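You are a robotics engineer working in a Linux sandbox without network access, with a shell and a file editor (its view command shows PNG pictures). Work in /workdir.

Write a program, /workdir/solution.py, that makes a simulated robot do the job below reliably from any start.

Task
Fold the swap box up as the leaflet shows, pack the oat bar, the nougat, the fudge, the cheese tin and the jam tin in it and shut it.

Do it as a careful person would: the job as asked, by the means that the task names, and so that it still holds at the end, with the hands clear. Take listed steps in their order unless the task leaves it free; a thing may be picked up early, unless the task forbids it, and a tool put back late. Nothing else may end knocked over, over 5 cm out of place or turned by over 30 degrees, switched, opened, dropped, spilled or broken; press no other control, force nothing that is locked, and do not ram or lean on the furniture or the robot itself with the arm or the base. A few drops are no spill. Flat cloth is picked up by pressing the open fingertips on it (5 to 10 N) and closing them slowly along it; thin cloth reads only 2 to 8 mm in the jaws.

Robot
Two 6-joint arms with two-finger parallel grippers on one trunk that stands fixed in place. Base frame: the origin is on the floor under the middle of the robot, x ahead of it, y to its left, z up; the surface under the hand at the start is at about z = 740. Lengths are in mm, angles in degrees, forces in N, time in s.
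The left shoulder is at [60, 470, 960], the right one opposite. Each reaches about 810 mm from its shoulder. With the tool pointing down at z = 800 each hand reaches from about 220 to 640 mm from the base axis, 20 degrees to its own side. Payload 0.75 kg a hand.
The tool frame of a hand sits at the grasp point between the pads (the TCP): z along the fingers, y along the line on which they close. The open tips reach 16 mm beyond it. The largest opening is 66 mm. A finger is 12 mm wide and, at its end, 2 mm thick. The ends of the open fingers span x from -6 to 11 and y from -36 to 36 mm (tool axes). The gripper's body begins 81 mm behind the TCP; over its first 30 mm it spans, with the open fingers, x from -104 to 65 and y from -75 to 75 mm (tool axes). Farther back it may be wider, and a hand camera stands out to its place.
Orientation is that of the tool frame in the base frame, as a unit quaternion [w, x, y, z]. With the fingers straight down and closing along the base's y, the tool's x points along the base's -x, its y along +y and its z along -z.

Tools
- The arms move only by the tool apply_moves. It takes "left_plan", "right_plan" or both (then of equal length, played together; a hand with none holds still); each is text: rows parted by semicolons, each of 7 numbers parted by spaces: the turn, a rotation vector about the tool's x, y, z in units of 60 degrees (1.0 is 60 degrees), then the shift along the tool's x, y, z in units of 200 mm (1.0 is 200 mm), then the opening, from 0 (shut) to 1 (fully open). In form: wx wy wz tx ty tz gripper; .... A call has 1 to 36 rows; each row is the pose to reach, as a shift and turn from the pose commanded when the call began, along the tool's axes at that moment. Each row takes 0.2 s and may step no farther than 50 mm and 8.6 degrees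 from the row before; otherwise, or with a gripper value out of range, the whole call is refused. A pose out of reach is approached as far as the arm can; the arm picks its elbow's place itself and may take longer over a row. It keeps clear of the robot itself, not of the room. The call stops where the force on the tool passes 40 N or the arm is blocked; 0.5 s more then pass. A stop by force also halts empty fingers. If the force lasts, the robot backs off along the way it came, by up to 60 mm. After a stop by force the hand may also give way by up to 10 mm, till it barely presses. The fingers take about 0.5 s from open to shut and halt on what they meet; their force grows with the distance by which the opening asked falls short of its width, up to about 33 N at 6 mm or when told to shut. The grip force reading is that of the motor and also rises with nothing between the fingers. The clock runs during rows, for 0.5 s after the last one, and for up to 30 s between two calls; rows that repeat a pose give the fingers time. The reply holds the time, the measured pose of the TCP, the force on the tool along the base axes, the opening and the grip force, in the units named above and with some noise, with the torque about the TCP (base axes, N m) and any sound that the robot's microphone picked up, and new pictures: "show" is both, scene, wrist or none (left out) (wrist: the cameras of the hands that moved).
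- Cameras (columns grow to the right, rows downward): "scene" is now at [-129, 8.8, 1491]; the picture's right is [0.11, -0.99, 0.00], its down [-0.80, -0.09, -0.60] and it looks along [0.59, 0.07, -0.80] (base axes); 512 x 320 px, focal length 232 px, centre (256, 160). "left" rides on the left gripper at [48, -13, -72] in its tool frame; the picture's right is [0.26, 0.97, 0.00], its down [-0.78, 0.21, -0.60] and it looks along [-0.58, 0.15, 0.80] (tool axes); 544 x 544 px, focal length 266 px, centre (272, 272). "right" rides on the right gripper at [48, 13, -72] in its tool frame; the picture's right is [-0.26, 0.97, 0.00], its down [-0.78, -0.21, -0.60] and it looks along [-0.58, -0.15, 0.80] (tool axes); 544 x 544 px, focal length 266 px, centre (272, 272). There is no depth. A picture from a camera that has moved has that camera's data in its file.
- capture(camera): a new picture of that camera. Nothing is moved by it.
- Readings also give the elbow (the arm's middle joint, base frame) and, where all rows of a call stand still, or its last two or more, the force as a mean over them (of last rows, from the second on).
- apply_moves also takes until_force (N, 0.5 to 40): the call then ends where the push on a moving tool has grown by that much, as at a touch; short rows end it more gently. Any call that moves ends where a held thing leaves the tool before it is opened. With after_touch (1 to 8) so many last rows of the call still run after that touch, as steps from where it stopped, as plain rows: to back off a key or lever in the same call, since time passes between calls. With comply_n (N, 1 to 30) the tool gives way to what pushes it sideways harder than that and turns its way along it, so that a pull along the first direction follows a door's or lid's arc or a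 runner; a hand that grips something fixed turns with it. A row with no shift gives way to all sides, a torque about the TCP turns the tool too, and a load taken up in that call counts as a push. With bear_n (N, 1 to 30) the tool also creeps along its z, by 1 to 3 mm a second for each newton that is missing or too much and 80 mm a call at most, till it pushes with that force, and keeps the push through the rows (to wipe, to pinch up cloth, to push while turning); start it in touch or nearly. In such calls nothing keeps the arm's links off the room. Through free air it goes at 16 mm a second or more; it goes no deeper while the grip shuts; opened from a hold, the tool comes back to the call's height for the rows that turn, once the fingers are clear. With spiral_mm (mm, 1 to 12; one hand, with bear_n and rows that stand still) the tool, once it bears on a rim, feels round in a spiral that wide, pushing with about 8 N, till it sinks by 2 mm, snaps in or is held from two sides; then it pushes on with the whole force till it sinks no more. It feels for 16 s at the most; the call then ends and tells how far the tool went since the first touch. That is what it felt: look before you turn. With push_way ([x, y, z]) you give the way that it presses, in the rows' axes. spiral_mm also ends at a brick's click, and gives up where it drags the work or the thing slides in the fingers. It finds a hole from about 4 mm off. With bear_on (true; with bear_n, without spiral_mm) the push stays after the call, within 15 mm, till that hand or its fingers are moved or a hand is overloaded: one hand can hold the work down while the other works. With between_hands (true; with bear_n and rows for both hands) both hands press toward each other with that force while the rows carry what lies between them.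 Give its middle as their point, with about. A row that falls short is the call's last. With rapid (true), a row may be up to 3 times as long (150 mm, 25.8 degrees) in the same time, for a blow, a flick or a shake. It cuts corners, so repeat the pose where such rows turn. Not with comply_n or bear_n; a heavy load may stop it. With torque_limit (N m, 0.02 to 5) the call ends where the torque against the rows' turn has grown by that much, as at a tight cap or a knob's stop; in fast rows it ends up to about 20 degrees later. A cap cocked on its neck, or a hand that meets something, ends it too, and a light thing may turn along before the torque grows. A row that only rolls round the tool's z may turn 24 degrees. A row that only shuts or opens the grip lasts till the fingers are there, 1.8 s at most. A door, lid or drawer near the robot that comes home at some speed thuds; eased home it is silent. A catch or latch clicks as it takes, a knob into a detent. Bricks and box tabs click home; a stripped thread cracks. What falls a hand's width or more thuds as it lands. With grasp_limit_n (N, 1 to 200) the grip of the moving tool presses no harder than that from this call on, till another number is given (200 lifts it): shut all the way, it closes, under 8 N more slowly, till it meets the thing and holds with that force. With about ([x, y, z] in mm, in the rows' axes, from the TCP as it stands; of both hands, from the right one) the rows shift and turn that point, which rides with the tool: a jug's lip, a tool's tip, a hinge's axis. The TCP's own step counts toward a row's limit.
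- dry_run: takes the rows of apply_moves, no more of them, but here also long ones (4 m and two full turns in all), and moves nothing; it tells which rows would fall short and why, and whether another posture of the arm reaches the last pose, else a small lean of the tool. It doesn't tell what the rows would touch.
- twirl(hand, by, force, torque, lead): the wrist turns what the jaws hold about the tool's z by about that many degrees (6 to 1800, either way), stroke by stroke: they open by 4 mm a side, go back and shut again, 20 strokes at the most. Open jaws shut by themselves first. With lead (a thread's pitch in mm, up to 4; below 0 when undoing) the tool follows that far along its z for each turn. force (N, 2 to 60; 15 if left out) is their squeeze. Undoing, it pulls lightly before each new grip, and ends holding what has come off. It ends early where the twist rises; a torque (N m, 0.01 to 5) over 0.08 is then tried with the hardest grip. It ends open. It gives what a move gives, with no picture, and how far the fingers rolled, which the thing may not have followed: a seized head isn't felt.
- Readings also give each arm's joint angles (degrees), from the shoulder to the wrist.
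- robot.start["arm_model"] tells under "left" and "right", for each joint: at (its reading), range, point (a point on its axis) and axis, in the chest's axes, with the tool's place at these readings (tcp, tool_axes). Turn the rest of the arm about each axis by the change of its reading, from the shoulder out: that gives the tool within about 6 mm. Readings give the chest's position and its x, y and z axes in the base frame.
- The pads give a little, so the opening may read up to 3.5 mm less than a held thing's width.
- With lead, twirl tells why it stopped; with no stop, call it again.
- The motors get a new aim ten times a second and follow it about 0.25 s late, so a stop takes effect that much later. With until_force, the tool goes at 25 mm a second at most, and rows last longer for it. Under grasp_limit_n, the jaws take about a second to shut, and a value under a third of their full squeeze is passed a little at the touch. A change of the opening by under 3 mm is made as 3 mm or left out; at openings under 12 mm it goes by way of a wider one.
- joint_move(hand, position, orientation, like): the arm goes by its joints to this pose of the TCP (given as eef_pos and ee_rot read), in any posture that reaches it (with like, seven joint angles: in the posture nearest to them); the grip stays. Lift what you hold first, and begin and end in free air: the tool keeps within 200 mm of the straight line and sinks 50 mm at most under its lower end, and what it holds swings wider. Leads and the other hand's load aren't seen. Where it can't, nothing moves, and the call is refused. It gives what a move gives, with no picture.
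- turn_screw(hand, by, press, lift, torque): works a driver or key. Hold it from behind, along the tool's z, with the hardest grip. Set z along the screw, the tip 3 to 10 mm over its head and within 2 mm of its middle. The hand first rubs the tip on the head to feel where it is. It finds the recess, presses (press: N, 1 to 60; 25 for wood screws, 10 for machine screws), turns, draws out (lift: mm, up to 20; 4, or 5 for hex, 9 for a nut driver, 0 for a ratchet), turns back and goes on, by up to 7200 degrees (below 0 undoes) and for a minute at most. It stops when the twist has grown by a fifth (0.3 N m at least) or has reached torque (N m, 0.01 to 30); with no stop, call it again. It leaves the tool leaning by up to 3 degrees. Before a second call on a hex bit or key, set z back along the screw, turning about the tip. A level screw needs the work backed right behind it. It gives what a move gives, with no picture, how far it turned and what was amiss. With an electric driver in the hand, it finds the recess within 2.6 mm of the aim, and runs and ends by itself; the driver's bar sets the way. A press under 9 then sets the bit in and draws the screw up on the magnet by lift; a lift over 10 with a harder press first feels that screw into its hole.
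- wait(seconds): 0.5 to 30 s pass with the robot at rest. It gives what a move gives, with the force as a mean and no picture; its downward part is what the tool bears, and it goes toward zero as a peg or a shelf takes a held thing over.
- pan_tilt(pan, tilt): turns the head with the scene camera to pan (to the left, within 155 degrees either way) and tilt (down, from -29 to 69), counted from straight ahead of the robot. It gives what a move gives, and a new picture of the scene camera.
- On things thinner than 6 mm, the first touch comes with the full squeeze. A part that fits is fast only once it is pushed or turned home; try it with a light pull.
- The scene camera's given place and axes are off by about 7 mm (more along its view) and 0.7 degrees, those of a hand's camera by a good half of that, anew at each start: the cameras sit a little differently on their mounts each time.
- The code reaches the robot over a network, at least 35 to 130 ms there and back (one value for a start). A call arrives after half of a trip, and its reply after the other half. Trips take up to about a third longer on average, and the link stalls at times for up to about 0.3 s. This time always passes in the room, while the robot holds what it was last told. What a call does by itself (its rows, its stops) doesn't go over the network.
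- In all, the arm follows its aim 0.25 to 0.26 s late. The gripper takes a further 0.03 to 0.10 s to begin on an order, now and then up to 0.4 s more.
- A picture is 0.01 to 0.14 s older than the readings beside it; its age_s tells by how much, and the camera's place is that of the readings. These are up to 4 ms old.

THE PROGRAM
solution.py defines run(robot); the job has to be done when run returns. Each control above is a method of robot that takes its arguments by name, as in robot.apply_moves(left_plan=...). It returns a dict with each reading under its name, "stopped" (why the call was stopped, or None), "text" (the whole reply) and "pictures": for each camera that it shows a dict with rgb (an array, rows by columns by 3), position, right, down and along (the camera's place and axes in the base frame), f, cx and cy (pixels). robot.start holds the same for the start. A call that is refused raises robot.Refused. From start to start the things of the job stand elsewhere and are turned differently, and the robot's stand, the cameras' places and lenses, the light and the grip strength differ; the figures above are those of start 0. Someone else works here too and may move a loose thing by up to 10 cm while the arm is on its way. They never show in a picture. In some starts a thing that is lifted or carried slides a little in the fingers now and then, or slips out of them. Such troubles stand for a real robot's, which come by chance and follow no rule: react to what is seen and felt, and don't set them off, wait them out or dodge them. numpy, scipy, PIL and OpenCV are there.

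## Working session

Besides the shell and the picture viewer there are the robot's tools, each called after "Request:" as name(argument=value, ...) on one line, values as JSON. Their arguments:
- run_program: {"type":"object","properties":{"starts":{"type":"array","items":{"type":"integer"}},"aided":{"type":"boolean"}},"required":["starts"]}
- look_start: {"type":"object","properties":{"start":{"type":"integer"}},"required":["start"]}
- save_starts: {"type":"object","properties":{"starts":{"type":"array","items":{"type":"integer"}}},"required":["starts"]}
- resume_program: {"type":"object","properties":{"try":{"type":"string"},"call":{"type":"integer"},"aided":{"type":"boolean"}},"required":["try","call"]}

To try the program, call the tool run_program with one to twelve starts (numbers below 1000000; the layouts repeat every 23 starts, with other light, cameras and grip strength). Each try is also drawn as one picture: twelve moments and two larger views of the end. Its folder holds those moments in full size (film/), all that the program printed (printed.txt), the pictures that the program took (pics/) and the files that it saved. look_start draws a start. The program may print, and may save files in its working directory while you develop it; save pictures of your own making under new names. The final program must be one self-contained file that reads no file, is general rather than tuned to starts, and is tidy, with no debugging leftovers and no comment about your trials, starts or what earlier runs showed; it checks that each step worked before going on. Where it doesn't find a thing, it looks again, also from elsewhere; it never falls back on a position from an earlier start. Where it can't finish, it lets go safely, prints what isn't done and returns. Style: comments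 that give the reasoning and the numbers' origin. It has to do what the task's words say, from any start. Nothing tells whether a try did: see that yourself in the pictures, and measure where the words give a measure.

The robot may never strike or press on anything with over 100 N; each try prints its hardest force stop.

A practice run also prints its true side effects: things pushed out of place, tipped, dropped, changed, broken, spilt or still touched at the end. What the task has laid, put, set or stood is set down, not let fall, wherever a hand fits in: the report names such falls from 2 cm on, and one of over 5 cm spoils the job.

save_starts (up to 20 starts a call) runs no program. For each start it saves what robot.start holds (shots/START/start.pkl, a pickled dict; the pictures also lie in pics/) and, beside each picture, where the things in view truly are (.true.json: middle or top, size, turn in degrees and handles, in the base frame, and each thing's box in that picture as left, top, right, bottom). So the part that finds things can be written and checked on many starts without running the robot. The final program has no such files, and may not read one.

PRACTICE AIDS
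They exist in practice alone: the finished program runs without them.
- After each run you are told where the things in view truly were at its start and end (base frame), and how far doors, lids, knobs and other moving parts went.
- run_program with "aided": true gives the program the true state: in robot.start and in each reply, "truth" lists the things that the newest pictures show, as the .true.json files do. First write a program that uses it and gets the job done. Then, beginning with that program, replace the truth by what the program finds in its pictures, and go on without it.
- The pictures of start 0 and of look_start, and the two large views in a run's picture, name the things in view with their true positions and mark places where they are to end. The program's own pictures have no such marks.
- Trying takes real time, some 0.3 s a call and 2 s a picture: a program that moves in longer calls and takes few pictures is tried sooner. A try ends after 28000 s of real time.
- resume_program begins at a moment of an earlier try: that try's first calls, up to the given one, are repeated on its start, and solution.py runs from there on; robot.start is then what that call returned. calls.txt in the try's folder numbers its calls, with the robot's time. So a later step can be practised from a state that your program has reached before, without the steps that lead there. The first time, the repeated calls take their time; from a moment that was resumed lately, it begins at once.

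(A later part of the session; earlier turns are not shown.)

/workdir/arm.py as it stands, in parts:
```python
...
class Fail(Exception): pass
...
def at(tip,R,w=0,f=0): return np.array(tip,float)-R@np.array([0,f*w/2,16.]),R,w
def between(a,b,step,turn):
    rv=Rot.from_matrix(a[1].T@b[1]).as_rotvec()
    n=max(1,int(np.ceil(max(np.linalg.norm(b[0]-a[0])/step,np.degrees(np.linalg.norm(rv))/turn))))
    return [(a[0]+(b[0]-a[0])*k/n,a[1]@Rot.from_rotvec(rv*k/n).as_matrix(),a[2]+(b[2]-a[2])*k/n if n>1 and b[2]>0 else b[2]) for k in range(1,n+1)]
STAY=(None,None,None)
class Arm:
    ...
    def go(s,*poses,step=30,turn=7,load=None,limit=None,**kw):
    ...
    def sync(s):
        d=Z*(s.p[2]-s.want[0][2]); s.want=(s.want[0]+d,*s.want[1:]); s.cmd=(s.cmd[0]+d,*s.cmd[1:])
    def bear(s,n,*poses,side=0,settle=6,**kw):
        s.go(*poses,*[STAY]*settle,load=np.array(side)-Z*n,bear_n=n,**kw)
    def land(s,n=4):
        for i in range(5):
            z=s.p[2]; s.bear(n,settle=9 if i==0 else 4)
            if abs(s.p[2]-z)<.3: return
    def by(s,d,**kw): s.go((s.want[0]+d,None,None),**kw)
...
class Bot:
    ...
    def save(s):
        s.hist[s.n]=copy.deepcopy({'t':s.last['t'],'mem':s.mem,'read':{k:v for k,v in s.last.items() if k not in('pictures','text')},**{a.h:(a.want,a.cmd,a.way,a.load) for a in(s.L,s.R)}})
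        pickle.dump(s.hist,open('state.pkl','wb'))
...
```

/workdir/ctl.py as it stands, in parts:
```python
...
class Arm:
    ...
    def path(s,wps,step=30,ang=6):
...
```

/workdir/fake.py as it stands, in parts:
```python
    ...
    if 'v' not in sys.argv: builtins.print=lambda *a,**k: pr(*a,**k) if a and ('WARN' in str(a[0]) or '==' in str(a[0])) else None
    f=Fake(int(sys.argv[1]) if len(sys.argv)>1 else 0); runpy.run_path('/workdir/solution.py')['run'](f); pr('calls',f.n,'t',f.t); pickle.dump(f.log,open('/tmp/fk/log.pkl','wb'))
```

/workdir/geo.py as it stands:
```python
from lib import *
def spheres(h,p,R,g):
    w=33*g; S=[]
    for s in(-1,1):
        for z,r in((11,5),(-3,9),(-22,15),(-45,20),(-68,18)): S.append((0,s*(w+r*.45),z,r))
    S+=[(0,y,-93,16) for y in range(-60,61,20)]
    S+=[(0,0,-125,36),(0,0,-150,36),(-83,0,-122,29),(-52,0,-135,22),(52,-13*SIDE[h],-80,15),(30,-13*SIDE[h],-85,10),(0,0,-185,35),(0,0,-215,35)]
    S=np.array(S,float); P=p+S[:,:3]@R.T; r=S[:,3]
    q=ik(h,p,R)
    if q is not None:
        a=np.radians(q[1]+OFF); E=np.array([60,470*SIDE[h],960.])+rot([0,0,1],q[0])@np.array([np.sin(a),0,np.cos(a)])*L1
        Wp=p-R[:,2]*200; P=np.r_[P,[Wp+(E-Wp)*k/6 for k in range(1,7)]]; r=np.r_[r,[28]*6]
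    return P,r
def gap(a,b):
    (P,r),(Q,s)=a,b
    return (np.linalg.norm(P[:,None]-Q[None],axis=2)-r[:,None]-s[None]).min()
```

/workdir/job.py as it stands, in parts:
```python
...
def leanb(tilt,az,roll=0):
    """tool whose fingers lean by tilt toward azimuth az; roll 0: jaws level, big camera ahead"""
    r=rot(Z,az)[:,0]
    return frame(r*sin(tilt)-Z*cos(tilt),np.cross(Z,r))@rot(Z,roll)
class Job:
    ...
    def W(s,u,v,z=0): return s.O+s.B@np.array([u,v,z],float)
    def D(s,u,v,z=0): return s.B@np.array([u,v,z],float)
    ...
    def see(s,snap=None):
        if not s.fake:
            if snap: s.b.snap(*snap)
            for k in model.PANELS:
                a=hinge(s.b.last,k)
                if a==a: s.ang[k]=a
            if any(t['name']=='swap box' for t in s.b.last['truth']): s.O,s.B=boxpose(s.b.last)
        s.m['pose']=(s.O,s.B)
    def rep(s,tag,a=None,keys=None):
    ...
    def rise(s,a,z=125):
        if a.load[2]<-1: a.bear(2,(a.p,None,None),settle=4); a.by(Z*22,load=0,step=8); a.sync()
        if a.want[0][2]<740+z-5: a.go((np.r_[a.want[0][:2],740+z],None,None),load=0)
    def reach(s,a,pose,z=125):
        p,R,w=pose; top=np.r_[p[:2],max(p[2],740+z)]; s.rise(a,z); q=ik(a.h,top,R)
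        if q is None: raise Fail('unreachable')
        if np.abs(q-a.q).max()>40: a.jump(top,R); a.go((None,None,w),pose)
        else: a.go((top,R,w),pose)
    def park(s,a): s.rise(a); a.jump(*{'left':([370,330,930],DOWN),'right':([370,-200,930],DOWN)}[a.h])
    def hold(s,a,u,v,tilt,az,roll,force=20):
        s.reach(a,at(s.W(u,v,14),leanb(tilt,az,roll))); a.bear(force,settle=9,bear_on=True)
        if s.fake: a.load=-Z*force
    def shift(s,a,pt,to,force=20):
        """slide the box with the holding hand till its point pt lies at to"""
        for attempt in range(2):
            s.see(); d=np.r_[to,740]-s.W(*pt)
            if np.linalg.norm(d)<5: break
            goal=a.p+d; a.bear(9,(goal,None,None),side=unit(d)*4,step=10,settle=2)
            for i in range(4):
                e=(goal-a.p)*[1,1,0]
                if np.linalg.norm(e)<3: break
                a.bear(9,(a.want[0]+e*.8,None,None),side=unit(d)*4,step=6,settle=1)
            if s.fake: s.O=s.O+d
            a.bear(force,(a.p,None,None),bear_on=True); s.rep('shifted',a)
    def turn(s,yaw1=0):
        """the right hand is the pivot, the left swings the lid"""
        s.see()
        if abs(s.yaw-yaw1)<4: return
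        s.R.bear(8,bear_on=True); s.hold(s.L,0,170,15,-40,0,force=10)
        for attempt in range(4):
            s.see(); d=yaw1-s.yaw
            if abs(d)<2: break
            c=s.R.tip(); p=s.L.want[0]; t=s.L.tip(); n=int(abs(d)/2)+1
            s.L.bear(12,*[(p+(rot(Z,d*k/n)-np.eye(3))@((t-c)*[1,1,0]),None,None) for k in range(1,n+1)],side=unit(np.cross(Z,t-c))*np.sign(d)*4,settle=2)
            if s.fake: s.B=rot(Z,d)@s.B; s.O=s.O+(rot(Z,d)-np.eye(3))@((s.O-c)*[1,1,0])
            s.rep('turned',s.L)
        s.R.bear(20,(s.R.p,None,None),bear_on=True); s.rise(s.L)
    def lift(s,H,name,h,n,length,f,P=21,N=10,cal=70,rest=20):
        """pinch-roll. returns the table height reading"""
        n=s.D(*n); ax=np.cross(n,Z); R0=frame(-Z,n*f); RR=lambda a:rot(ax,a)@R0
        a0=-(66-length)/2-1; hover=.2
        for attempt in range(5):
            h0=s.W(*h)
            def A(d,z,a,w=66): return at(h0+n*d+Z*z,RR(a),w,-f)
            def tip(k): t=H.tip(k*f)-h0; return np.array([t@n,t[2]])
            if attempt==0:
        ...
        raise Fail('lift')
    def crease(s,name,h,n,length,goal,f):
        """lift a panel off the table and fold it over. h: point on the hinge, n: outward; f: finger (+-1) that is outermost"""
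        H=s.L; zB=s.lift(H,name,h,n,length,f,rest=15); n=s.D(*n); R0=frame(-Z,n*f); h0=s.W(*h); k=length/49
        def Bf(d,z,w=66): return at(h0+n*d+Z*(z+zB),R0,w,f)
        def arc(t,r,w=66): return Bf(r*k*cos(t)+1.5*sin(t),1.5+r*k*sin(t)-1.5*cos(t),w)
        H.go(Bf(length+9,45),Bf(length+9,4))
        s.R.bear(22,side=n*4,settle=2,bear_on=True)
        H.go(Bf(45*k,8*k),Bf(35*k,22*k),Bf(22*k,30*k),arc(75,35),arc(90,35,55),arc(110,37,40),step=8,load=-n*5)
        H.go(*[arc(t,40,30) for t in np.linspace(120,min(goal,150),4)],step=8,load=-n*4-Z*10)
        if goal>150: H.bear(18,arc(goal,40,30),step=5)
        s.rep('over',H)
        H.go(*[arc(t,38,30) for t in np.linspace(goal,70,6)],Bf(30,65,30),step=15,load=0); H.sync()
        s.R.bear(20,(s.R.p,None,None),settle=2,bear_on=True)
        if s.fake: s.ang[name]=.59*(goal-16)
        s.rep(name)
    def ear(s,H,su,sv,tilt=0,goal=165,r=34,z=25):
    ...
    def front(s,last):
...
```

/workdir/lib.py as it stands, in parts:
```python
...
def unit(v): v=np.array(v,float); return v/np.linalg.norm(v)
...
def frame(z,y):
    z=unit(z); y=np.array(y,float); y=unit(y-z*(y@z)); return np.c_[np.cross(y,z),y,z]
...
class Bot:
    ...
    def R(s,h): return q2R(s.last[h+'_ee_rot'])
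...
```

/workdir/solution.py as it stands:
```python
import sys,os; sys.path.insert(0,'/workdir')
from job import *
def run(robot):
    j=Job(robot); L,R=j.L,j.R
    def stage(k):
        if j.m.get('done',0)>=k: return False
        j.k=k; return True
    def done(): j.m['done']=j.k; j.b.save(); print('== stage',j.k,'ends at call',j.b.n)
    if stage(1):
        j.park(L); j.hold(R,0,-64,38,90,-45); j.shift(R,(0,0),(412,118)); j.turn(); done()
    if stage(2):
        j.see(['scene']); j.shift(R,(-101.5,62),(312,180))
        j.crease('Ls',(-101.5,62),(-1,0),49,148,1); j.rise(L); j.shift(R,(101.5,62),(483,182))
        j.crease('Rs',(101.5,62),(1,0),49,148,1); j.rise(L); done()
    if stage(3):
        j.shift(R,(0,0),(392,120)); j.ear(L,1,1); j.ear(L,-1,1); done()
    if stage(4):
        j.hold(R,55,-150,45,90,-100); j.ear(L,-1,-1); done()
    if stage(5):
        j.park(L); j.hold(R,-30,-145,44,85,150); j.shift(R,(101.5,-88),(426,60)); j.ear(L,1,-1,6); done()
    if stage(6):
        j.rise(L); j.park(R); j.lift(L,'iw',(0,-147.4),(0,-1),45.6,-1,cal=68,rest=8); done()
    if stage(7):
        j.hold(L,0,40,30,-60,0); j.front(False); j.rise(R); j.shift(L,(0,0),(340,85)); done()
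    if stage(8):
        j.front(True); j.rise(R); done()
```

```bash
cd /workdir; python3 - <<'E'
s=open('job.py').read()
a=s.index("    def lift("); b=s.index("    def crease(")
new='''    def lift(s,H,name,h,n,length,f,P=22,N=11,rest=20):
        """pinch-roll. returns the table height reading"""
        n=s.D(*n); ax=np.cross(n,Z); R0=frame(-Z,n*f); RR=lambda a:rot(ax,a)@R0
        a0=-(66-length)/2-1; hover=1.1; g=length-10
        def A(d,z,a,w=66): return at(s.W(*h)+n*d+Z*z,RR(a),w,-f)
        def tip(k): t=H.tip(k*f)-s.W(*h); return np.array([t@n,t[2]])
        def tilt(): return np.degrees(np.arcsin(H.R[2,1]*f))
        s.reach(H,A(a0,24,-10)); H.land(); H.bear(P); zB=tip(1)[1]
        s.rise(H,0); H.go(A(a0,zB+12,5)); H.land(); H.bear(P); zA=tip(-1)[1]
        if s.fake: zA,zB=3.8,1
        tv=np.degrees(np.arcsin((zB-zA)/66)); print(f'zA{zA:.1f} zB{zB:.1f}')
        for attempt in range(6):
            t0=tv+hover
            if attempt: H.go(A(a0,zA+14,t0),A(a0,zA+5,t0),step=15); H.land()
            H.bear(P,A(tip(-1)[0],tip(-1)[1],t0))
            for i in range(3):
                e=tilt()-tv-hover
                if abs(e)<.25 or s.fake: break
                t0-=np.clip(e,-2,2); H.bear(P,A(*tip(-1),t0),settle=2)
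            A0,B0=tip(-1),tip(1)
            H.go(*[(None,None,g)]*8,limit=6)
            w=H.w if not s.fake else length+4; dA,z=tip(-1) if not s.fake else (-4,4)
            pre=f'h{hover:.1f} A{A0} B{B0} > A{dA:.0f} B{tip(1)[0]:.0f}'
            over=w<length-5; stuck=not s.fake and B0[0]-tip(1)[0]<1 and dA-A0[0]>1
            if not over and not stuck:
                H.bear(P,*[(*A(dA,z,t0-a*(hover+.3),w)[:2],g) for a in (.5,1)],settle=2)
                pre+=f' > A{tip(-1)} B{tip(1)}'
                if not s.fake: w=H.w; dA,z=tip(-1)
                H.bear(P,*[(*A(dA,z,t0+a,w)[:2],g) for a in (-.5,0,.5,1,2,3.5,6)],settle=0,limit=N); pre+=f' > A{tip(-1)[0]:.0f} w{H.w:.0f}'
                if H.w>length-5 or s.fake:
                    H.bear(P,*[(*A(dA,z,a,w)[:2],g) for a in np.linspace(t0+12,44,6)],settle=0)
            s.rep(f'roll {pre} > A{tip(-1)}',H)
            p=H.p; R=H.want[1]; q=p+Z+R[:,1]*f*(66-H.w)/2
            H.go((p,None,g),(p,None,g),(p+Z,None,g),(q,None,66),STAY,STAY,(q-R[:,2]*30,None,66),A(-16,55,0),load=0,limit=200); H.sync()
            s.see()
            if s.fake or (s.ang[name]+(name=='iw')*s.ang['wt']>rest): return zB
            hover+=.5*stuck-.5*over
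        raise Fail('lift')
'''
s=s[:a]+new+s[b:]
open('job.py','w').write(s)
s=open('solution.py').read()
s=s.replace("cal=68,","")
s=s.replace("def run(robot):\n","def run(robot):\n    try: go(robot)\n    except Fail as e: print('FAIL',e)\ndef go(robot):\n")
open('solution.py','w').write(s)
E
python3 fake.py 0
```

```text
== stage 1 ends at call 17
== stage 2 ends at call 73
== stage 3 ends at call 87
== stage 4 ends at call 99
== stage 5 ends at call 116
WARN LIMIT 125 left [-63.5  67.3  37.9   4.4  85.6 -64.3]
== stage 6 ends at call 138
== stage 7 ends at call 153
== stage 8 ends at call 160
calls 160 t 286.59999999999496
```

Request:
run_program(starts=[0], aided=true)

```text
start 0: the program ran to its end; ended at 159 s after 81 calls; force stops 0; side effects: swap box is still touched; swap box right side is still touched; picture: runs/037_start0/film.png
truly, at the start (base frame, mm): swap box middle [438.0, 59.0, 741.0], turned 7.0 degrees; oat bar middle [308.0, -228.0, 749.0], turned -107.0 degrees; swap box inside top [438.0, 61.0, 743.0], turned 7.0 degrees; nougat middle [391.0, -214.0, 749.0], turned -106.0 degrees; fudge middle [455.0, -247.0, 748.0], turned -93.0 degrees; cheese tin middle [252.0, -349.0, 749.0], turned -81.0 degrees; jam tin middle [475.0, -328.0, 749.0], turned -88.0 degrees; swap box left side middle [313.0, 44.0, 741.0], turned to 0.0 degrees (shut 90.0, open 0.0); swap box left front ear middle [327.0, -73.0, 741.0], turned to -0.0 degrees (shut 90.0, open 0.0); swap box front wall middle [452.0, -56.0, 741.0], turned to -0.0 degrees (shut 90.0, open 0.0); swap box wall top middle [455.0, -84.0, 741.0], turned to -0.0 degrees (shut 90.0, open 0.0); swap box left back ear middle [299.0, 159.0, 741.0], turned to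 0.0 degrees (shut 90.0, open 0.0); swap box inner wall middle [459.0, -111.0, 741.0], turned to 0.0 degrees (shut 90.0, open 0.0); swap box back wall middle [424.0, 175.0, 741.0], turned to -0.0 degrees (shut 90.0, open 0.0); swap box right side middle [563.0, 74.0, 741.0], turned to 0.0 degrees (shut 90.0, open 0.0); swap box right front ear middle [577.0, -42.0, 741.0], turned to -0.0 degrees (shut 90.0, open 0.0)
truly, at the end (base frame, mm): swap box middle [375.0, 128.0, 741.0], turned -3.0 degrees; oat bar middle [308.0, -228.0, 749.0], turned -107.0 degrees; swap box inside top [375.0, 130.0, 743.0], turned -3.0 degrees; nougat middle [391.0, -214.0, 749.0], turned -106.0 degrees; fudge middle [455.0, -247.0, 748.0], turned -93.0 degrees; cheese tin middle [252.0, -349.0, 749.0], turned -81.0 degrees; jam tin middle [475.0, -328.0, 749.0], turned -88.0 degrees; swap box front wall middle [368.0, 12.0, 742.0], turned to 0.5 degrees (shut 90.0, open 0.0); swap box right back ear middle [506.0, 236.0, 751.0], turned to 0.2 degrees (shut 90.0, open 0.0); swap box wall top middle [366.0, -16.0, 742.0], turned to -0.0 degrees (shut 90.0, open 0.0); swap box right side middle [499.0, 121.0, 751.0], turned to 22.1 degrees (shut 90.0, open 0.0); swap box inner wall middle [365.0, -43.0, 742.0], turned to -0.0 degrees (shut 90.0, open 0.0); swap box left front ear middle [257.0, 18.0, 764.0], turned to -2.7 degrees (shut 90.0, open 0.0); swap box back wall middle [382.0, 244.0, 742.0], turned to 0.2 degrees (shut 90.0, open 0.0); swap box right front ear middle [492.0, 3.0, 751.0], turned to 0.1 degrees (shut 90.0, open 0.0); swap box left side middle [266.0, 135.0, 765.0], turned to 70.6 degrees (shut 90.0, open 0.0)
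truly, parts that move: swap box left side turns from 90 (shut) to 0 (open) degrees: 0 at the start, 0 to 141 on the way, 70.6 at the end; swap box left front ear turns from 90 (shut) to 0 (open) degrees: -0 at the start, -10.7 to -0 on the way, -2.7 at the end; swap box front wall turns from 90 (shut) to 0 (open) degrees: -0 at the start, -0 to 0.6 on the way, 0.5 at the end; swap box wall top turns from 90 (shut) to 0 (open) degrees: -0 at the start, -0 to -0 on the way, -0 at the end; swap box left back ear turns from 90 (shut) to 0 (open) degrees: 0 at the start, -10.7 to 0.3 on the way, -2.7 at the end; swap box inner wall turns from 90 (shut) to 0 (open) degrees: 0 at the start, 0 to 0 on the way, -0 at the end; swap box back wall turns from 90 (shut) to 0 (open) degrees: -0 at the start, -0 to 0.4 on the way, 0.2 at the end; swap box right side turns from 90 (shut) to 0 (open) degrees: 0 at the start, 0 to 55.3 on the way, 22.1 at the end
#6 shifted e[-1  0  0] F[-6 -8 25] w0 box 415,116,4 
#11 turned e[-8  0  0] F[-11   1  10] w0 box 421,118,3 
#12 turned e[-7 -1  0] F[-12   2  12] w0 box 425,117,1 
== stage 1 ends at call 16
#19 shifted e[0 0 0] F[-6 -4 23] w0 box 419,119,0 
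#22 shifted e[0 0 0] F[-2 -1 24] w0 box 417,119,-0 
zA3.9 zB1.6
#38 roll h1.1 A[-9.1  3.8] B[56.4  2.6] > A-9 B48 > A[-9.4  3.5] B[47.4  1.3] > A-9 w56 > A[-6.4  6. ] e[0 1 0] F[-4  6 32] w50 box 417,119,0 Ls=52
#43 over e[-3  3  0] F[-11   7  16] w31 box 419,119,-1 Ls=141 Lfe=-11 Lbe=-11
#45 Ls  box 419,119,-1 Ls=72 Lfe=-3 Lbe=-3
#50 shifted e[0 0 0] F[-3 -1 24] w0 box 387,123,-4 
#53 shifted e[0 0 0] F[-1 -1 24] w0 box 378,128,-5 
zA3.6 zB1.0
#70 roll h1.1 A[-9.2  3.7] B[56.   2.3] > A-9 B50 > A[-9.3  3.9] B[49.4  1.3] > A-9 w58 > A[-7.1  5.3] e[-5 -1  0] F[-11   6  27] w37 box 379,127,-5 Rs=3
#79 roll h1.1 A[-13.9   3.6] B[52.  2.] > A-14 B49 > A[-13.9   3.8] B[48.7  1.2] > A-14 w62 > A[-5.3  6.3] e[4 2 0] F[ 6 -2 18] w50 box 378,127,-5 Rs=55
  ! 80 stopped in row 2 (left hand): the held thing left the tool; the commanded pose is now the measured one
FAIL stopped
```

```bash
cd /workdir; python3 - <<'E'
s=open('job.py').read()
s=s.replace("""            H.go((p,None,g),(p,None,g),(p+Z,None,g),(q,None,66),STAY,STAY,(q-R[:,2]*30,None,66),A(-16,55,0),load=0,limit=200); H.sync()
""","""            H.go((p,None,66),(p+Z,None,66),(q,None,66),STAY,STAY,(q-R[:,2]*30,None,66),A(-16,55,0),load=0); H.sync()
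""")
s=s.replace("H.go(Bf(length+9,45),Bf(length+9,4))","H.go(Bf(length+9,45),Bf(length+9,4),limit=200)")
open('job.py','w').write(s)
s=open('arm.py').read()
s=s.replace("a[2]+(b[2]-a[2])*k/n if n>1 and b[2]>0 else b[2])","a[2]+(b[2]-a[2])*k/n if n>1 and b[2]>0 else b[2])")
open('arm.py','w').write(s)
E
python3 fake.py 0; echo runs/037_start0 | sed 's#^#/workdir/#' > resume.txt; sed -n 50,56p runs/037_start0/calls.txt
```

```text
== stage 1 ends at call 17
== stage 2 ends at call 73
== stage 3 ends at call 87
== stage 4 ends at call 99
== stage 5 ends at call 116
WARN LIMIT 125 left [-63.5  67.3  37.9   4.4  85.6 -64.3]
== stage 6 ends at call 138
== stage 7 ends at call 153
== stage 8 ends at call 160
calls 160 t 285.999999999995
50 92.0 s apply_moves
51 94.0 s apply_moves
52 95.3 s apply_moves
53 96.5 s apply_moves
54 98.5 s apply_moves
55 101.8 s joint_move
56 104.0 s apply_moves
```

Request:
run_program(starts=[0], aided=true)

```text
start 0: the program ran to its end; ended at 73 s after 40 calls; force stops 1, the hardest at 50 N; side effects: swap box is still touched; picture: runs/038_start0/film.png
truly, at the start (base frame, mm): swap box middle [438.0, 59.0, 741.0], turned 7.0 degrees; oat bar middle [308.0, -228.0, 749.0], turned -107.0 degrees; swap box inside top [438.0, 61.0, 743.0], turned 7.0 degrees; nougat middle [391.0, -214.0, 749.0], turned -106.0 degrees; fudge middle [455.0, -247.0, 748.0], turned -93.0 degrees; cheese tin middle [252.0, -349.0, 749.0], turned -81.0 degrees; jam tin middle [475.0, -328.0, 749.0], turned -88.0 degrees; swap box left side middle [313.0, 44.0, 741.0], turned to 0.0 degrees (shut 90.0, open 0.0); swap box left front ear middle [327.0, -73.0, 741.0], turned to -0.0 degrees (shut 90.0, open 0.0); swap box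 front wall middle [452.0, -56.0, 741.0], turned to -0.0 degrees (shut 90.0, open 0.0); swap box wall top middle [455.0, -84.0, 741.0], turned to -0.0 degrees (shut 90.0, open 0.0); swap box left back ear middle [299.0, 159.0, 741.0], turned to 0.0 degrees (shut 90.0, open 0.0); swap box inner wall middle [459.0, -111.0, 741.0], turned to 0.0 degrees (shut 90.0, open 0.0); swap box back wall middle [424.0, 175.0, 741.0], turned to -0.0 degrees (shut 90.0, open 0.0); swap box right side middle [563.0, 74.0, 741.0], turned to 0.0 degrees (shut 90.0, open 0.0); swap box right front ear middle [577.0, -42.0, 741.0], turned to -0.0 degrees (shut 90.0, open 0.0)
truly, at the end (base frame, mm): swap box middle [416.0, 119.0, 742.0], turned 0.0 degrees; oat bar middle [308.0, -228.0, 749.0], turned -107.0 degrees; swap box inside top [416.0, 121.0, 743.0], turned 0.0 degrees; nougat middle [391.0, -214.0, 749.0], turned -106.0 degrees; fudge middle [455.0, -247.0, 748.0], turned -93.0 degrees; cheese tin middle [252.0, -349.0, 749.0], turned -81.0 degrees; jam tin middle [475.0, -328.0, 749.0], turned -88.0 degrees; swap box front wall middle [416.0, 3.0, 741.0], turned to 0.3 degrees (shut 90.0, open 0.0); swap box left back ear middle [292.0, 235.0, 752.0], turned to 0.1 degrees (shut 90.0, open 0.0); swap box wall top middle [416.0, -25.0, 741.0], turned to 0.0 degrees (shut 90.0, open 0.0); swap box left side middle [292.0, 119.0, 751.0], turned to 22.3 degrees (shut 90.0, open 0.0); swap box inner wall middle [416.0, -52.0, 742.0], turned to -0.0 degrees (shut 90.0, open 0.0); swap box back wall middle [416.0, 235.0, 742.0], turned to -0.2 degrees (shut 90.0, open 0.0); swap box left front ear middle [292.0, 2.0, 751.0], turned to 0.1 degrees (shut 90.0, open 0.0); swap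 box right front ear middle [542.0, 2.0, 742.0], turned to 0.3 degrees (shut 90.0, open 0.0); swap box right side middle [542.0, 119.0, 742.0], turned to 0.2 degrees (shut 90.0, open 0.0)
truly, parts that move: swap box left side turns from 90 (shut) to 0 (open) degrees: 0 at the start, 0 to 52.3 on the way, 22.3 at the end; swap box left front ear turns from 90 (shut) to 0 (open) degrees: -0 at the start, -0 to 0.1 on the way, 0.1 at the end; swap box front wall turns from 90 (shut) to 0 (open) degrees: -0 at the start, -0 to 0.3 on the way, 0.3 at the end; swap box wall top turns from 90 (shut) to 0 (open) degrees: -0 at the start, -0 to -0 on the way, 0 at the end; swap box left back ear turns from 90 (shut) to 0 (open) degrees: 0 at the start, 0 to 0.1 on the way, 0.1 at the end; swap box inner wall turns from 90 (shut) to 0 (open) degrees: 0 at the start, 0 to 0 on the way, -0 at the end; swap box back wall turns from 90 (shut) to 0 (open) degrees: -0 at the start, -0.2 to 0.2 on the way, -0.2 at the end; swap box right side turns from 90 (shut) to 0 (open) degrees: 0 at the start, 0 to 0.2 on the way, 0.2 at the end
#6 shifted e[-2 -1  0] F[-6 -9 26] w0 box 413,116,4 
#11 turned e[-8 -1  0] F[-11   1  10] w0 box 420,118,2 
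#12 turned e[-7 -1  0] F[-10   1  12] w0 box 424,118,1 
== stage 1 ends at call 16
#19 shifted e[0 0 0] F[-6 -6 24] w0 box 418,120,-0 
#22 shifted e[0 0 0] F[ 0  1 24] w0 box 416,119,-0 
zA4.0 zB1.7
#38 roll h1.1 A[-9.4  3.7] B[56.1  2.7] > A-9 B48 > A[-8.8  3.8] B[47.7  1.6] > A-9 w56 > A[-7.1  6.1] e[1 1 0] F[-7  6 32] w50 box 416,119,-0 Ls=52
  ! 39 stopped in row 2 (left hand): the force on the tool passed its limit at 50 N (the readings are from after the stop); the commanded pose is now the mea
FAIL stopped
```

```bash
cd /workdir; python3 - <<'E'
s=open('job.py').read()
a=s.index("            p=H.p; R=H.want[1]; q="); b=s.index("            s.see()\n            if s.fake or (s.ang[name]+")
s=s[:a]+'''            if not s.fake: w=H.w; dA,z=tip(-1)
            a=min(tilt(),18)
            try:
                H.bear(P*.8,(*A(dA,z,a,w)[:2],g),settle=0,turn=5)
                H.bear(6,A(dA,z,a),settle=4)
            except Fail: pass
            H.go((H.p+Z*3,None,66),(H.p+Z*25,None,66),A(-16,55,0),load=0,step=10); H.sync()
'''+s[b:]
open('job.py','w').write(s)
s=open('solution.py').read()
s=s.replace("j.rise(L); j.shift(R,(101.5,62),(483,182))\n","j.rise(L); done()\n    if stage(2.5):\n        j.shift(R,(101.5,62),(483,182))\n")
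open('solution.py','w').write(s)
E
python3 fake.py 0
```

```text
== stage 1 ends at call 17
== stage 2 ends at call 47
== stage 2.5 ends at call 77
== stage 3 ends at call 91
== stage 4 ends at call 103
== stage 5 ends at call 120
WARN LIMIT 129 left [-63.5  67.3  37.9   4.4  85.6 -64.3]
== stage 6 ends at call 144
== stage 7 ends at call 159
== stage 8 ends at call 166
calls 166 t 291.7999999999948
```

Request:
run_program(starts=[0], aided=true)

```text
start 0: the program ran to its end; ended at 91 s after 50 calls; force stops 1, the hardest at 40 N; side effects: none; picture: runs/039_start0/film.png
truly, at the start (base frame, mm): swap box middle [438.0, 59.0, 741.0], turned 7.0 degrees; oat bar middle [308.0, -228.0, 749.0], turned -107.0 degrees; swap box inside top [438.0, 61.0, 743.0], turned 7.0 degrees; nougat middle [391.0, -214.0, 749.0], turned -106.0 degrees; fudge middle [455.0, -247.0, 748.0], turned -93.0 degrees; cheese tin middle [252.0, -349.0, 749.0], turned -81.0 degrees; jam tin middle [475.0, -328.0, 749.0], turned -88.0 degrees; swap box left side middle [313.0, 44.0, 741.0], turned to 0.0 degrees (shut 90.0, open 0.0); swap box left front ear middle [327.0, -73.0, 741.0], turned to -0.0 degrees (shut 90.0, open 0.0); swap box front wall middle [452.0, -56.0, 741.0], turned to -0.0 degrees (shut 90.0, open 0.0); swap box wall top middle [455.0, -84.0, 741.0], turned to -0.0 degrees (shut 90.0, open 0.0); swap box left back ear middle [299.0, 159.0, 741.0], turned to 0.0 degrees (shut 90.0, open 0.0); swap box inner wall middle [459.0, -111.0, 741.0], turned to 0.0 degrees (shut 90.0, open 0.0); swap box back wall middle [424.0, 175.0, 741.0], turned to -0.0 degrees (shut 90.0, open 0.0); swap box right side middle [563.0, 74.0, 741.0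], turned to 0.0 degrees (shut 90.0, open 0.0); swap box right front ear middle [577.0, -42.0, 741.0], turned to -0.0 degrees (shut 90.0, open 0.0)
truly, at the end (base frame, mm): swap box middle [386.0, 123.0, 742.0], turned -4.0 degrees; oat bar middle [308.0, -228.0, 749.0], turned -107.0 degrees; swap box inside top [386.0, 125.0, 743.0], turned -4.0 degrees; nougat middle [391.0, -214.0, 749.0], turned -106.0 degrees; fudge middle [455.0, -247.0, 748.0], turned -93.0 degrees; cheese tin middle [252.0, -349.0, 749.0], turned -81.0 degrees; jam tin middle [475.0, -328.0, 749.0], turned -88.0 degrees; swap box front wall middle [377.0, 7.0, 742.0], turned to 0.7 degrees (shut 90.0, open 0.0); swap box wall top middle [375.0, -21.0, 742.0], turned to -0.0 degrees (shut 90.0, open 0.0); swap box inner wall middle [373.0, -48.0, 742.0], turned to -0.0 degrees (shut 90.0, open 0.0); swap box left side middle [276.0, 131.0, 765.0], turned to 70.1 degrees (shut 90.0, open 0.0); swap box left front ear middle [267.0, 14.0, 765.0], turned to -0.1 degrees (shut 90.0, open 0.0); swap box left back ear middle [284.0, 246.0, 764.0], turned to -0.2 degrees (shut 90.0, open 0.0); swap box right front ear middle [503.0, -3.0, 742.0], turned to 0.1 degrees (shut 90.0, open 0.0); swap box right side middle [511.0, 114.0, 742.0], turned to 0.3 degrees (shut 90.0, open 0.0); swap box back wall middle [394.0, 239.0, 742.0], turned to -0.0 degrees (shut 90.0, open 0.0)
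truly, parts that move: swap box left side turns from 90 (shut) to 0 (open) degrees: 0 at the start, 0 to 140 on the way, 70.1 at the end; swap box left front ear turns from 90 (shut) to 0 (open) degrees: -0 at the start, -8.6 to -0 on the way, -0.1 at the end; swap box front wall turns from 90 (shut) to 0 (open) degrees: -0 at the start, -0 to 0.8 on the way, 0.7 at the end; swap box wall top turns from 90 (shut) to 0 (open) degrees: -0 at the start, -0 to -0 on the way, -0 at the end; swap box left back ear turns from 90 (shut) to 0 (open) degrees: 0 at the start, -8.6 to 0.2 on the way, -0.2 at the end; swap box inner wall turns from 90 (shut) to 0 (open) degrees: 0 at the start, 0 to 0 on the way, -0 at the end; swap box back wall turns from 90 (shut) to 0 (open) degrees: -0 at the start, -0.1 to 0.2 on the way, -0 at the end; swap box right side turns from 90 (shut) to 0 (open) degrees: 0 at the start, 0 to 0.3 on the way, 0.3 at the end
#6 shifted e[-1  0  0] F[-4 -6 25] w0 box 415,116,4 
#11 turned e[-7  0  0] F[-8  0  7] w0 box 423,118,2 
#12 turned e[-7 -1  0] F[-13   3  14] w0 box 426,117,1 
== stage 1 ends at call 16
#19 shifted e[0 0 0] F[-3 -3 24] w0 box 418,119,-0 
zA3.8 zB1.6
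#35 roll h1.1 A[-10.5   3.6] B[54.9  2.6] > A-11 B48 > A[-10.7   3.7] B[47.5  1.4] > A-10 w58 > A[-9.9  6.2] e[1 1 0] F[-7  7 32] w52 box 418,119,-0 Ls=54
#42 over e[-5  3  0] F[-11   6  15] w31 box 419,119,-1 Ls=140 Lfe=-9 Lbe=-9
#44 Ls  box 419,119,-1 Ls=71 Lfe=-0 Lbe=-0
== stage 2 ends at call 45
#48 shifted e[0 0 0] F[-3 -3 24] w0 box 386,123,-4 
  ! 49 stopped in row 3 (right hand): the force on the tool passed its limit at 40 N (the readings are from after the stop); the commanded pose is now the me
FAIL stopped
```

```bash
cd /workdir; python3 - <<'E'
s=open('job.py').read()
a=s.index("    def hold("); b=s.index("    def turn(")
s=s[:a]+'''    def hold(s,a,u,v,tilt,az,roll,force=20):
        R=leanb(tilt,az,roll)
        if np.linalg.norm(a.tip()-s.W(u,v,3))>12 or np.abs(a.R-R).max()>.15: s.reach(a,at(s.W(u,v,14),R)); a.land(8)
        a.bear(force,bear_on=True)
    def shift(s,a,pt,to,force=20):
        """slide the box with the holding hand till its point pt lies at to"""
        for attempt in range(2):
            s.see(); d=np.r_[to,740]-s.W(*pt)
            if np.linalg.norm(d)<6: break
            a.bear(8,settle=3); goal=a.p+d+unit(d)*2; a.bear(8,(goal,None,None),side=unit(d)*4,step=10,settle=2)
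            for i in range(4):
                e=(goal-a.p)*[1,1,0]
                if np.linalg.norm(e)<3: break
                a.bear(8,(a.want[0]+e*.8,None,None),side=unit(d)*4,step=6,settle=1)
            if s.fake: s.O=s.O+d
            a.bear(8,(a.p,None,None),settle=1); a.bear(force,bear_on=True); s.rep('shifted',a)
'''+s[b:]
open('job.py','w').write(s)
open('solution.py','w').write('''import sys,os; sys.path.insert(0,'/workdir')
from job import *
def run(robot):
    j=Job(robot); L,R=j.L,j.R
    H1=(R,0,-64,38,90,-45)
    def s1(): j.park(L); j.hold(*H1); j.shift(R,(0,0),(410,135)); j.turn()
    def s2(): j.see(['scene']); j.hold(*H1); j.shift(R,(-101.5,62),(310,200)); j.crease('Ls',(-101.5,62),(-1,0),49,148,1); j.rise(L)
    def s3(): j.hold(*H1); j.shift(R,(101.5,62),(500,205)); j.crease('Rs',(101.5,62),(1,0),49,148,1); j.rise(L)
    def s4(): j.hold(*H1); j.ear(L,1,1)
    def s5(): j.hold(*H1); j.ear(L,-1,1)
    def s6(): j.hold(*H1); j.shift(R,(0,0),(392,120)); j.hold(R,55,-150,45,90,-100); j.ear(L,-1,-1)
    def s7(): j.park(L); j.hold(R,-30,-145,44,85,150); j.shift(R,(101.5,-88),(426,60)); j.ear(L,1,-1,6)
    def s8(): j.rise(L); j.park(R); j.lift(L,'iw',(0,-147.4),(0,-1),45.6,-1,rest=8)
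    def s9(): j.hold(L,0,40,30,-60,0); j.front(False); j.rise(R); j.shift(L,(0,0),(340,85))
    def s10(): j.front(True); j.rise(R)
    for k,f in enumerate([s1,s2,s3,s4,s5,s6,s7,s8,s9,s10],1):
        if j.m.get('done',0)>=k: continue
        for attempt in range(2):
            try: f(); break
            except Fail as e:
                print('FAIL',k,e)
                if attempt or str(e)!='stopped': return
                for a in (L,R):
                    if a.p[2]<850 and (a is L)==(k<9): a.go((None,None,max(a.w,30))); a.by(Z*25,step=8); j.rise(a)
        j.m['done']=k; j.b.save(); print('==',k,'@',j.b.n)
''')
E
python3 fake.py 0
```

```text
== 1 @ 22
== 2 @ 61
== 3 @ 100
== 4 @ 111
== 5 @ 124
== 6 @ 150
== 7 @ 171
WARN LIMIT 180 left [-63.5  67.3  37.9   4.4  85.6 -64.3]
== 8 @ 195
== 9 @ 214
== 10 @ 221
calls 221 t 370.2999999999917
```

```bash
cd /workdir; sed -i 's/j.shift(R,(0,0),(410,135))/j.shift(R,(0,0),(406,145))/; s/(310,200)/(308,208)/; s/(500,205)/(508,208)/; s/j.shift(R,(101.5,-88),(426,60))/j.shift(R,(101.5,-88),(426,64))/' solution.py; python3 fake.py 0
```

```text
== 1 @ 22
== 2 @ 55
== 3 @ 94
== 4 @ 105
== 5 @ 118
== 6 @ 144
== 7 @ 165
== 8 @ 189
== 9 @ 208
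== 10 @ 215
calls 215 t 362.8999999999921
```

Request:
run_program(starts=[0], aided=true)

```text
start 0: the program ran to its end; ended at 490 s after 267 calls; force stops 2, the hardest at 45 N; side effects: swap box is still touched; swap box inner is still touched; picture: runs/040_start0/film.png
truly, at the start (base frame, mm): swap box middle [438.0, 59.0, 741.0], turned 7.0 degrees; oat bar middle [308.0, -228.0, 749.0], turned -107.0 degrees; swap box inside top [438.0, 61.0, 743.0], turned 7.0 degrees; nougat middle [391.0, -214.0, 749.0], turned -106.0 degrees; fudge middle [455.0, -247.0, 748.0], turned -93.0 degrees; cheese tin middle [252.0, -349.0, 749.0], turned -81.0 degrees; jam tin middle [475.0, -328.0, 749.0], turned -88.0 degrees; swap box left side middle [313.0, 44.0, 741.0], turned to 0.0 degrees (shut 90.0, open 0.0); swap box left front ear middle [327.0, -73.0, 741.0], turned to -0.0 degrees (shut 90.0, open 0.0); swap box front wall middle [452.0, -56.0, 741.0], turned to -0.0 degrees (shut 90.0, open 0.0); swap box wall top middle [455.0, -84.0, 741.0], turned to -0.0 degrees (shut 90.0, open 0.0); swap box left back ear middle [299.0, 159.0, 741.0], turned to 0.0 degrees (shut 90.0, open 0.0); swap box inner wall middle [459.0, -111.0, 741.0], turned to 0.0 degrees (shut 90.0, open 0.0); swap box back wall middle [424.0, 175.0, 741.0], turned to -0.0 degrees (shut 90.0, open 0.0); swap box right side middle [563.0, 74.0, 741.0], turned to 0.0 degrees (shut 90.0, open 0.0); swap box right front ear middle [577.0, -42.0, 741.0], turned to -0.0 degrees (shut 90.0, open 0.0)
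truly, at the end (base frame, mm): swap box middle [393.0, 208.0, 741.0], turned -17.0 degrees; oat bar middle [308.0, -228.0, 749.0], turned -107.0 degrees; swap box inside top [393.0, 209.0, 743.0], turned -17.0 degrees; nougat middle [393.0, -212.0, 749.0], turned -106.0 degrees; fudge middle [455.0, -247.0, 748.0], turned -93.0 degrees; cheese tin middle [252.0, -349.0, 749.0], turned -81.0 degrees; swap box front wall middle [364.0, 111.0, 764.0], turned to 67.7 degrees (shut 90.0, open 0.0); swap box wall top middle [361.0, 101.0, 790.0], turned to 8.7 degrees (shut 90.0, open 0.0); swap box inner wall middle [360.0, 97.0, 817.0], turned to 4.1 degrees (shut 90.0, open 0.0); swap box left front ear middle [282.0, 144.0, 777.0], turned to 81.4 degrees (shut 90.0, open 0.0); swap box right front ear middle [451.0, 95.0, 777.0], turned to 83.6 degrees (shut 90.0, open 0.0); swap box left side middle [284.0, 240.0, 763.0], turned to 60.6 degrees (shut 90.0, open 0.0); swap box right side middle [502.0, 175.0, 763.0], turned to 60.7 degrees (shut 90.0, open 0.0); swap box back wall middle [426.0, 319.0, 741.0], turned to 0.0 degrees (shut 90.0, open 0.0); swap box right back ear middle [505.0, 271.0, 776.0], turned to 81.1 degrees (shut 90.0, open 0.0); swap box left back ear middle [333.0, 331.0, 775.0], turned to 61.8 degrees (shut 90.0, open 0.0)
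truly, parts that move: swap box left side turns from 90 (shut) to 0 (open) degrees: 0 at the start, 0 to 140.8 on the way, 60.6 at the end; swap box left front ear turns from 90 (shut) to 0 (open) degrees: -0 at the start, -9.9 to 155.7 on the way, 81.4 at the end; swap box front wall turns from 90 (shut) to 0 (open) degrees: -0 at the start, -4 to 108.1 on the way, 67.7 at the end; swap box wall top turns from 90 (shut) to 0 (open) degrees: -0 at the start, -0.8 to 20.6 on the way, 8.7 at the end; swap box left back ear turns from 90 (shut) to 0 (open) degrees: 0 at the start, -9.9 to 149.6 on the way, 61.8 at the end; swap box inner wall turns from 90 (shut) to 0 (open) degrees: 0 at the start, -12.4 to 46.9 on the way, 4.1 at the end; swap box back wall turns from 90 (shut) to 0 (open) degrees: -0 at the start, -10.8 to 2.5 on the way, 0 at the end; swap box right side turns from 90 (shut) to 0 (open) degrees: 0 at the start, 0 to 138 on the way, 60.7 at the end
4 fw=12 bw=-11
#184 Rfe  box 362,185,-19 Rs=71 Rfe=83 fw=-1 bw=0
== 7 @ 184
zA4.7 zB2.6
#204 roll h1.1 A[-11.8   5.2] B[53.6  4.6] > A-12 B42 > A[-11.8   5. ] B[41.5  3.4] > A-12 w53 > A[-7.8  6. ] e[ 1 -2  0] F[-1  0 26] w49 box 364,187,-19 wt=18 iw=31
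== 8 @ 207
  WARN left body near Lbe -5 at table1.0
#217 table1.0 e[-2 -2  0] F[1 1 3] w0 box 366,188,-19 wt=4 iw=13 Lbe=76
  WARN left body near Lbe -5 at up1
#218 up1 e[ 1 -3  4] F[ -1 -16   4] w0 box 366,189,-19 Ls=74 fw=4 wt=21 iw=47
  WARN left body near Lbe -5 at up2
#219 up2 e[2 0 7] F[ -1 -18   2] w0 box 366,189,-19 Rfe=91 Lfe=89 fw=84 wt=18 iw=43
  WARN left body near Lbe -3 at up3
#220 up3 e[ 2  5 17] F[ 0 -7  7] w0 box 366,189,-19 Rfe=105 Lfe=102 fw=93 iw=47 Lbe=73
  WARN left body near Lbe -3 at front
#221 front  box 366,188,-19 Lfe=80 fw=45 wt=8 iw=24
  WARN left body near Lbe 0 at shifted
#230 shifted e[ 6 -5  0] F[-11   7  30] w0 box 347,74,-19 Ls=72 Rfe=83 fw=40 Lbe=65
  ! 236 stopped in row 3 (left hand): the force on the tool passed its limit at 40 N (the readings are from after the stop); the commanded pose is now the mea
FAIL 9 stopped
  WARN left body near Lbe 1 at table0.4
#243 table0.4 e[-2  2  0] F[-2 -9  9] w0 box 344,80,-19 Lbe=62
  WARN left body near Lbe 1 at up1
#244 up1 e[-3  4  3] F[ 0 -1 -7] w0 box 344,80,-19 
  WARN left body near Lbe 2 at up2
#245 up2 e[-2  1  4] F[ -2 -13   1] w0 box 344,80,-19 Ls=70 Rfe=106 Lfe=105 fw=95 wt=14 iw=33
  WARN left body near Lbe 1 at up3
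#246 up3 e[-2  4 11] F[ -3 -16  11] w0 box 344,80,-19 Rfe=117 Lfe=117 fw=98 wt=20 iw=44
  WARN left body near Lbe 2 at front
#247 front  box 345,80,-19 Lfe=80 fw=52 wt=8 iw=24
  WARN left body near Lbe 1 at shifted
#254 shifted e[ 3 -2  0] F[-14   5  31] w0 box 343,81,-19 Rfe=82 fw=50
== 9 @ 254
  WARN left body near Lbe 2 at up
#256 up e[-3 11 20] F[-2 -8 15] w59 box 343,81,-20 Rfe=89 Lfe=89 fw=87
  WARN left body near Lbe 2 at down1
#257 down1 e[-2 14 25] F[-1 -9 20] w45 box 343,81,-20 Ls=68 Rfe=117 Lfe=116 fw=98
  WARN left body near Lbe 3 at down2
#258 down2 e[-1 16 31] F[ -1 -12  26] w25 box 343,81,-20 Ls=65 Rfe=129 Lfe=128 fw=102 iw=12
  ! 259 stopped in row 3 (right hand): the force on the tool passed its limit at 45 N (the readings are from after the stop); the commanded pose is now the me
FAIL 10 stopped
#265 up e[-1  1  1] F[-1 -9  3] w60 box 366,142,-19 Rs=61 Ls=61 Rfe=84 Lfe=82 fw=70 iw=4
#266 down1 e[12 -5  0] F[ -2 -24  10] w45 box 393,208,-16 fw=68
FAIL 10 unreachable right [359.8 108.6 791.4]
```

```bash
cd /workdir; head -32 runs/040_start0/printed.txt | cut -c1-170; ls runs/040_start0/film
```

```text
#10 shifted e[-1  0  0] F[ 1 -1 21] w0 box 409,147,4 
#17 turned e[-7  0  0] F[-9  1  7] w0 box 415,150,3 
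#18 turned e[-7  0  0] F[-9  0 10] w0 box 419,149,1 
== 1 @ 22
#30 shifted e[0 0 0] F[ 1  2 21] w0 box 413,147,0 
zA3.5 zB1.4
#47 roll h1.1 A[-10.5   3.5] B[55.4  2.7] > A-10 B48 > A[-10.6   3.5] B[47.4  1.5] > A-10 w58 > A[-10.2   5.8] e[1 0 0] F[-6  5 33] w53 box 414,148,0 Ls=54
#54 over e[-4  3  0] F[-12   6  16] w31 box 415,147,-0 Ls=141 Lfe=-10 Lbe=-10
#56 Ls  box 415,147,-0 Ls=72 Lfe=-2 Lbe=-2
== 2 @ 57
#65 shifted e[-1 -2  0] F[ 2  0 23] w0 box 407,145,-1 
zA3.6 zB0.6
#82 roll h1.1 A[-9.3  3.8] B[56.2  2. ] > A-9 B50 > A[-9.   3.7] B[49.3  1. ] > A-9 w58 > A[-6.1  5. ] e[-4 -2  0] F[-10   4  27] w37 box 408,146,-1 Rs=3
#93 roll h1.1 A[-9.8  3.6] B[56.   1.8] > A-9 B50 > A[-9.4  3.5] B[49.5  0.7] > A-10 w59 > A[1.2 5.8] e[6 1 0] F[ 7 -2 16] w46 box 407,146,-1 Rs=50
#100 over e[ 4 -2  3] F[11 -6  7] w31 box 407,147,-0 Rs=138 Rfe=-6 Rbe=-6
#102 Rs  box 407,147,-0 Rs=71 Rfe=-1 Rbe=-1
== 3 @ 103
#107 earmax e[-2 -1  6] F[-18  11  14] w2 box 410,146,-2 Rs=86 Rbe=157
#108 Rbe  box 413,146,-3 Rs=71 Rbe=82
== 4 @ 108
#114 earmax e[9 8 6] F[4 1 6] w4 box 413,146,-3 Ls=85 Lbe=150
#115 Lbe  box 413,146,-3 Ls=70 Lbe=79
== 5 @ 115
#121 shifted e[ 0 -1  0] F[-2 -2 23] w0 box 396,121,-5 
#134 earmax e[11  4  7] F[ 9 -5  1] w2 box 394,118,-4 Ls=88 Lfe=156
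#135 Lfe  box 394,117,-4 Ls=72 Lfe=80
== 6 @ 135
#153 shifted e[-1  1  0] F[-6 -9 30] w0 box 328,153,-2 
  ! 157 stopped in row 22 (left hand): the arm was blocked; the commanded pose is now the measured one
FAIL 7 stopped
#174 shifted e[0 6 0] F[-2 -9 28] w0 box 357,171,-17 Rs=67 Rfe=71
#179 shifted e[-1  4  0] F[-2 -9 27] w0 box 362,185,-19 
00_0s.png
01_24s.png
02_44s.png
03_69s.png
04_95s.png
05_120s.png
06_169s.png
07_211s.png
08_263s.png
09_327s.png
10_408s.png
11_490s.png
```

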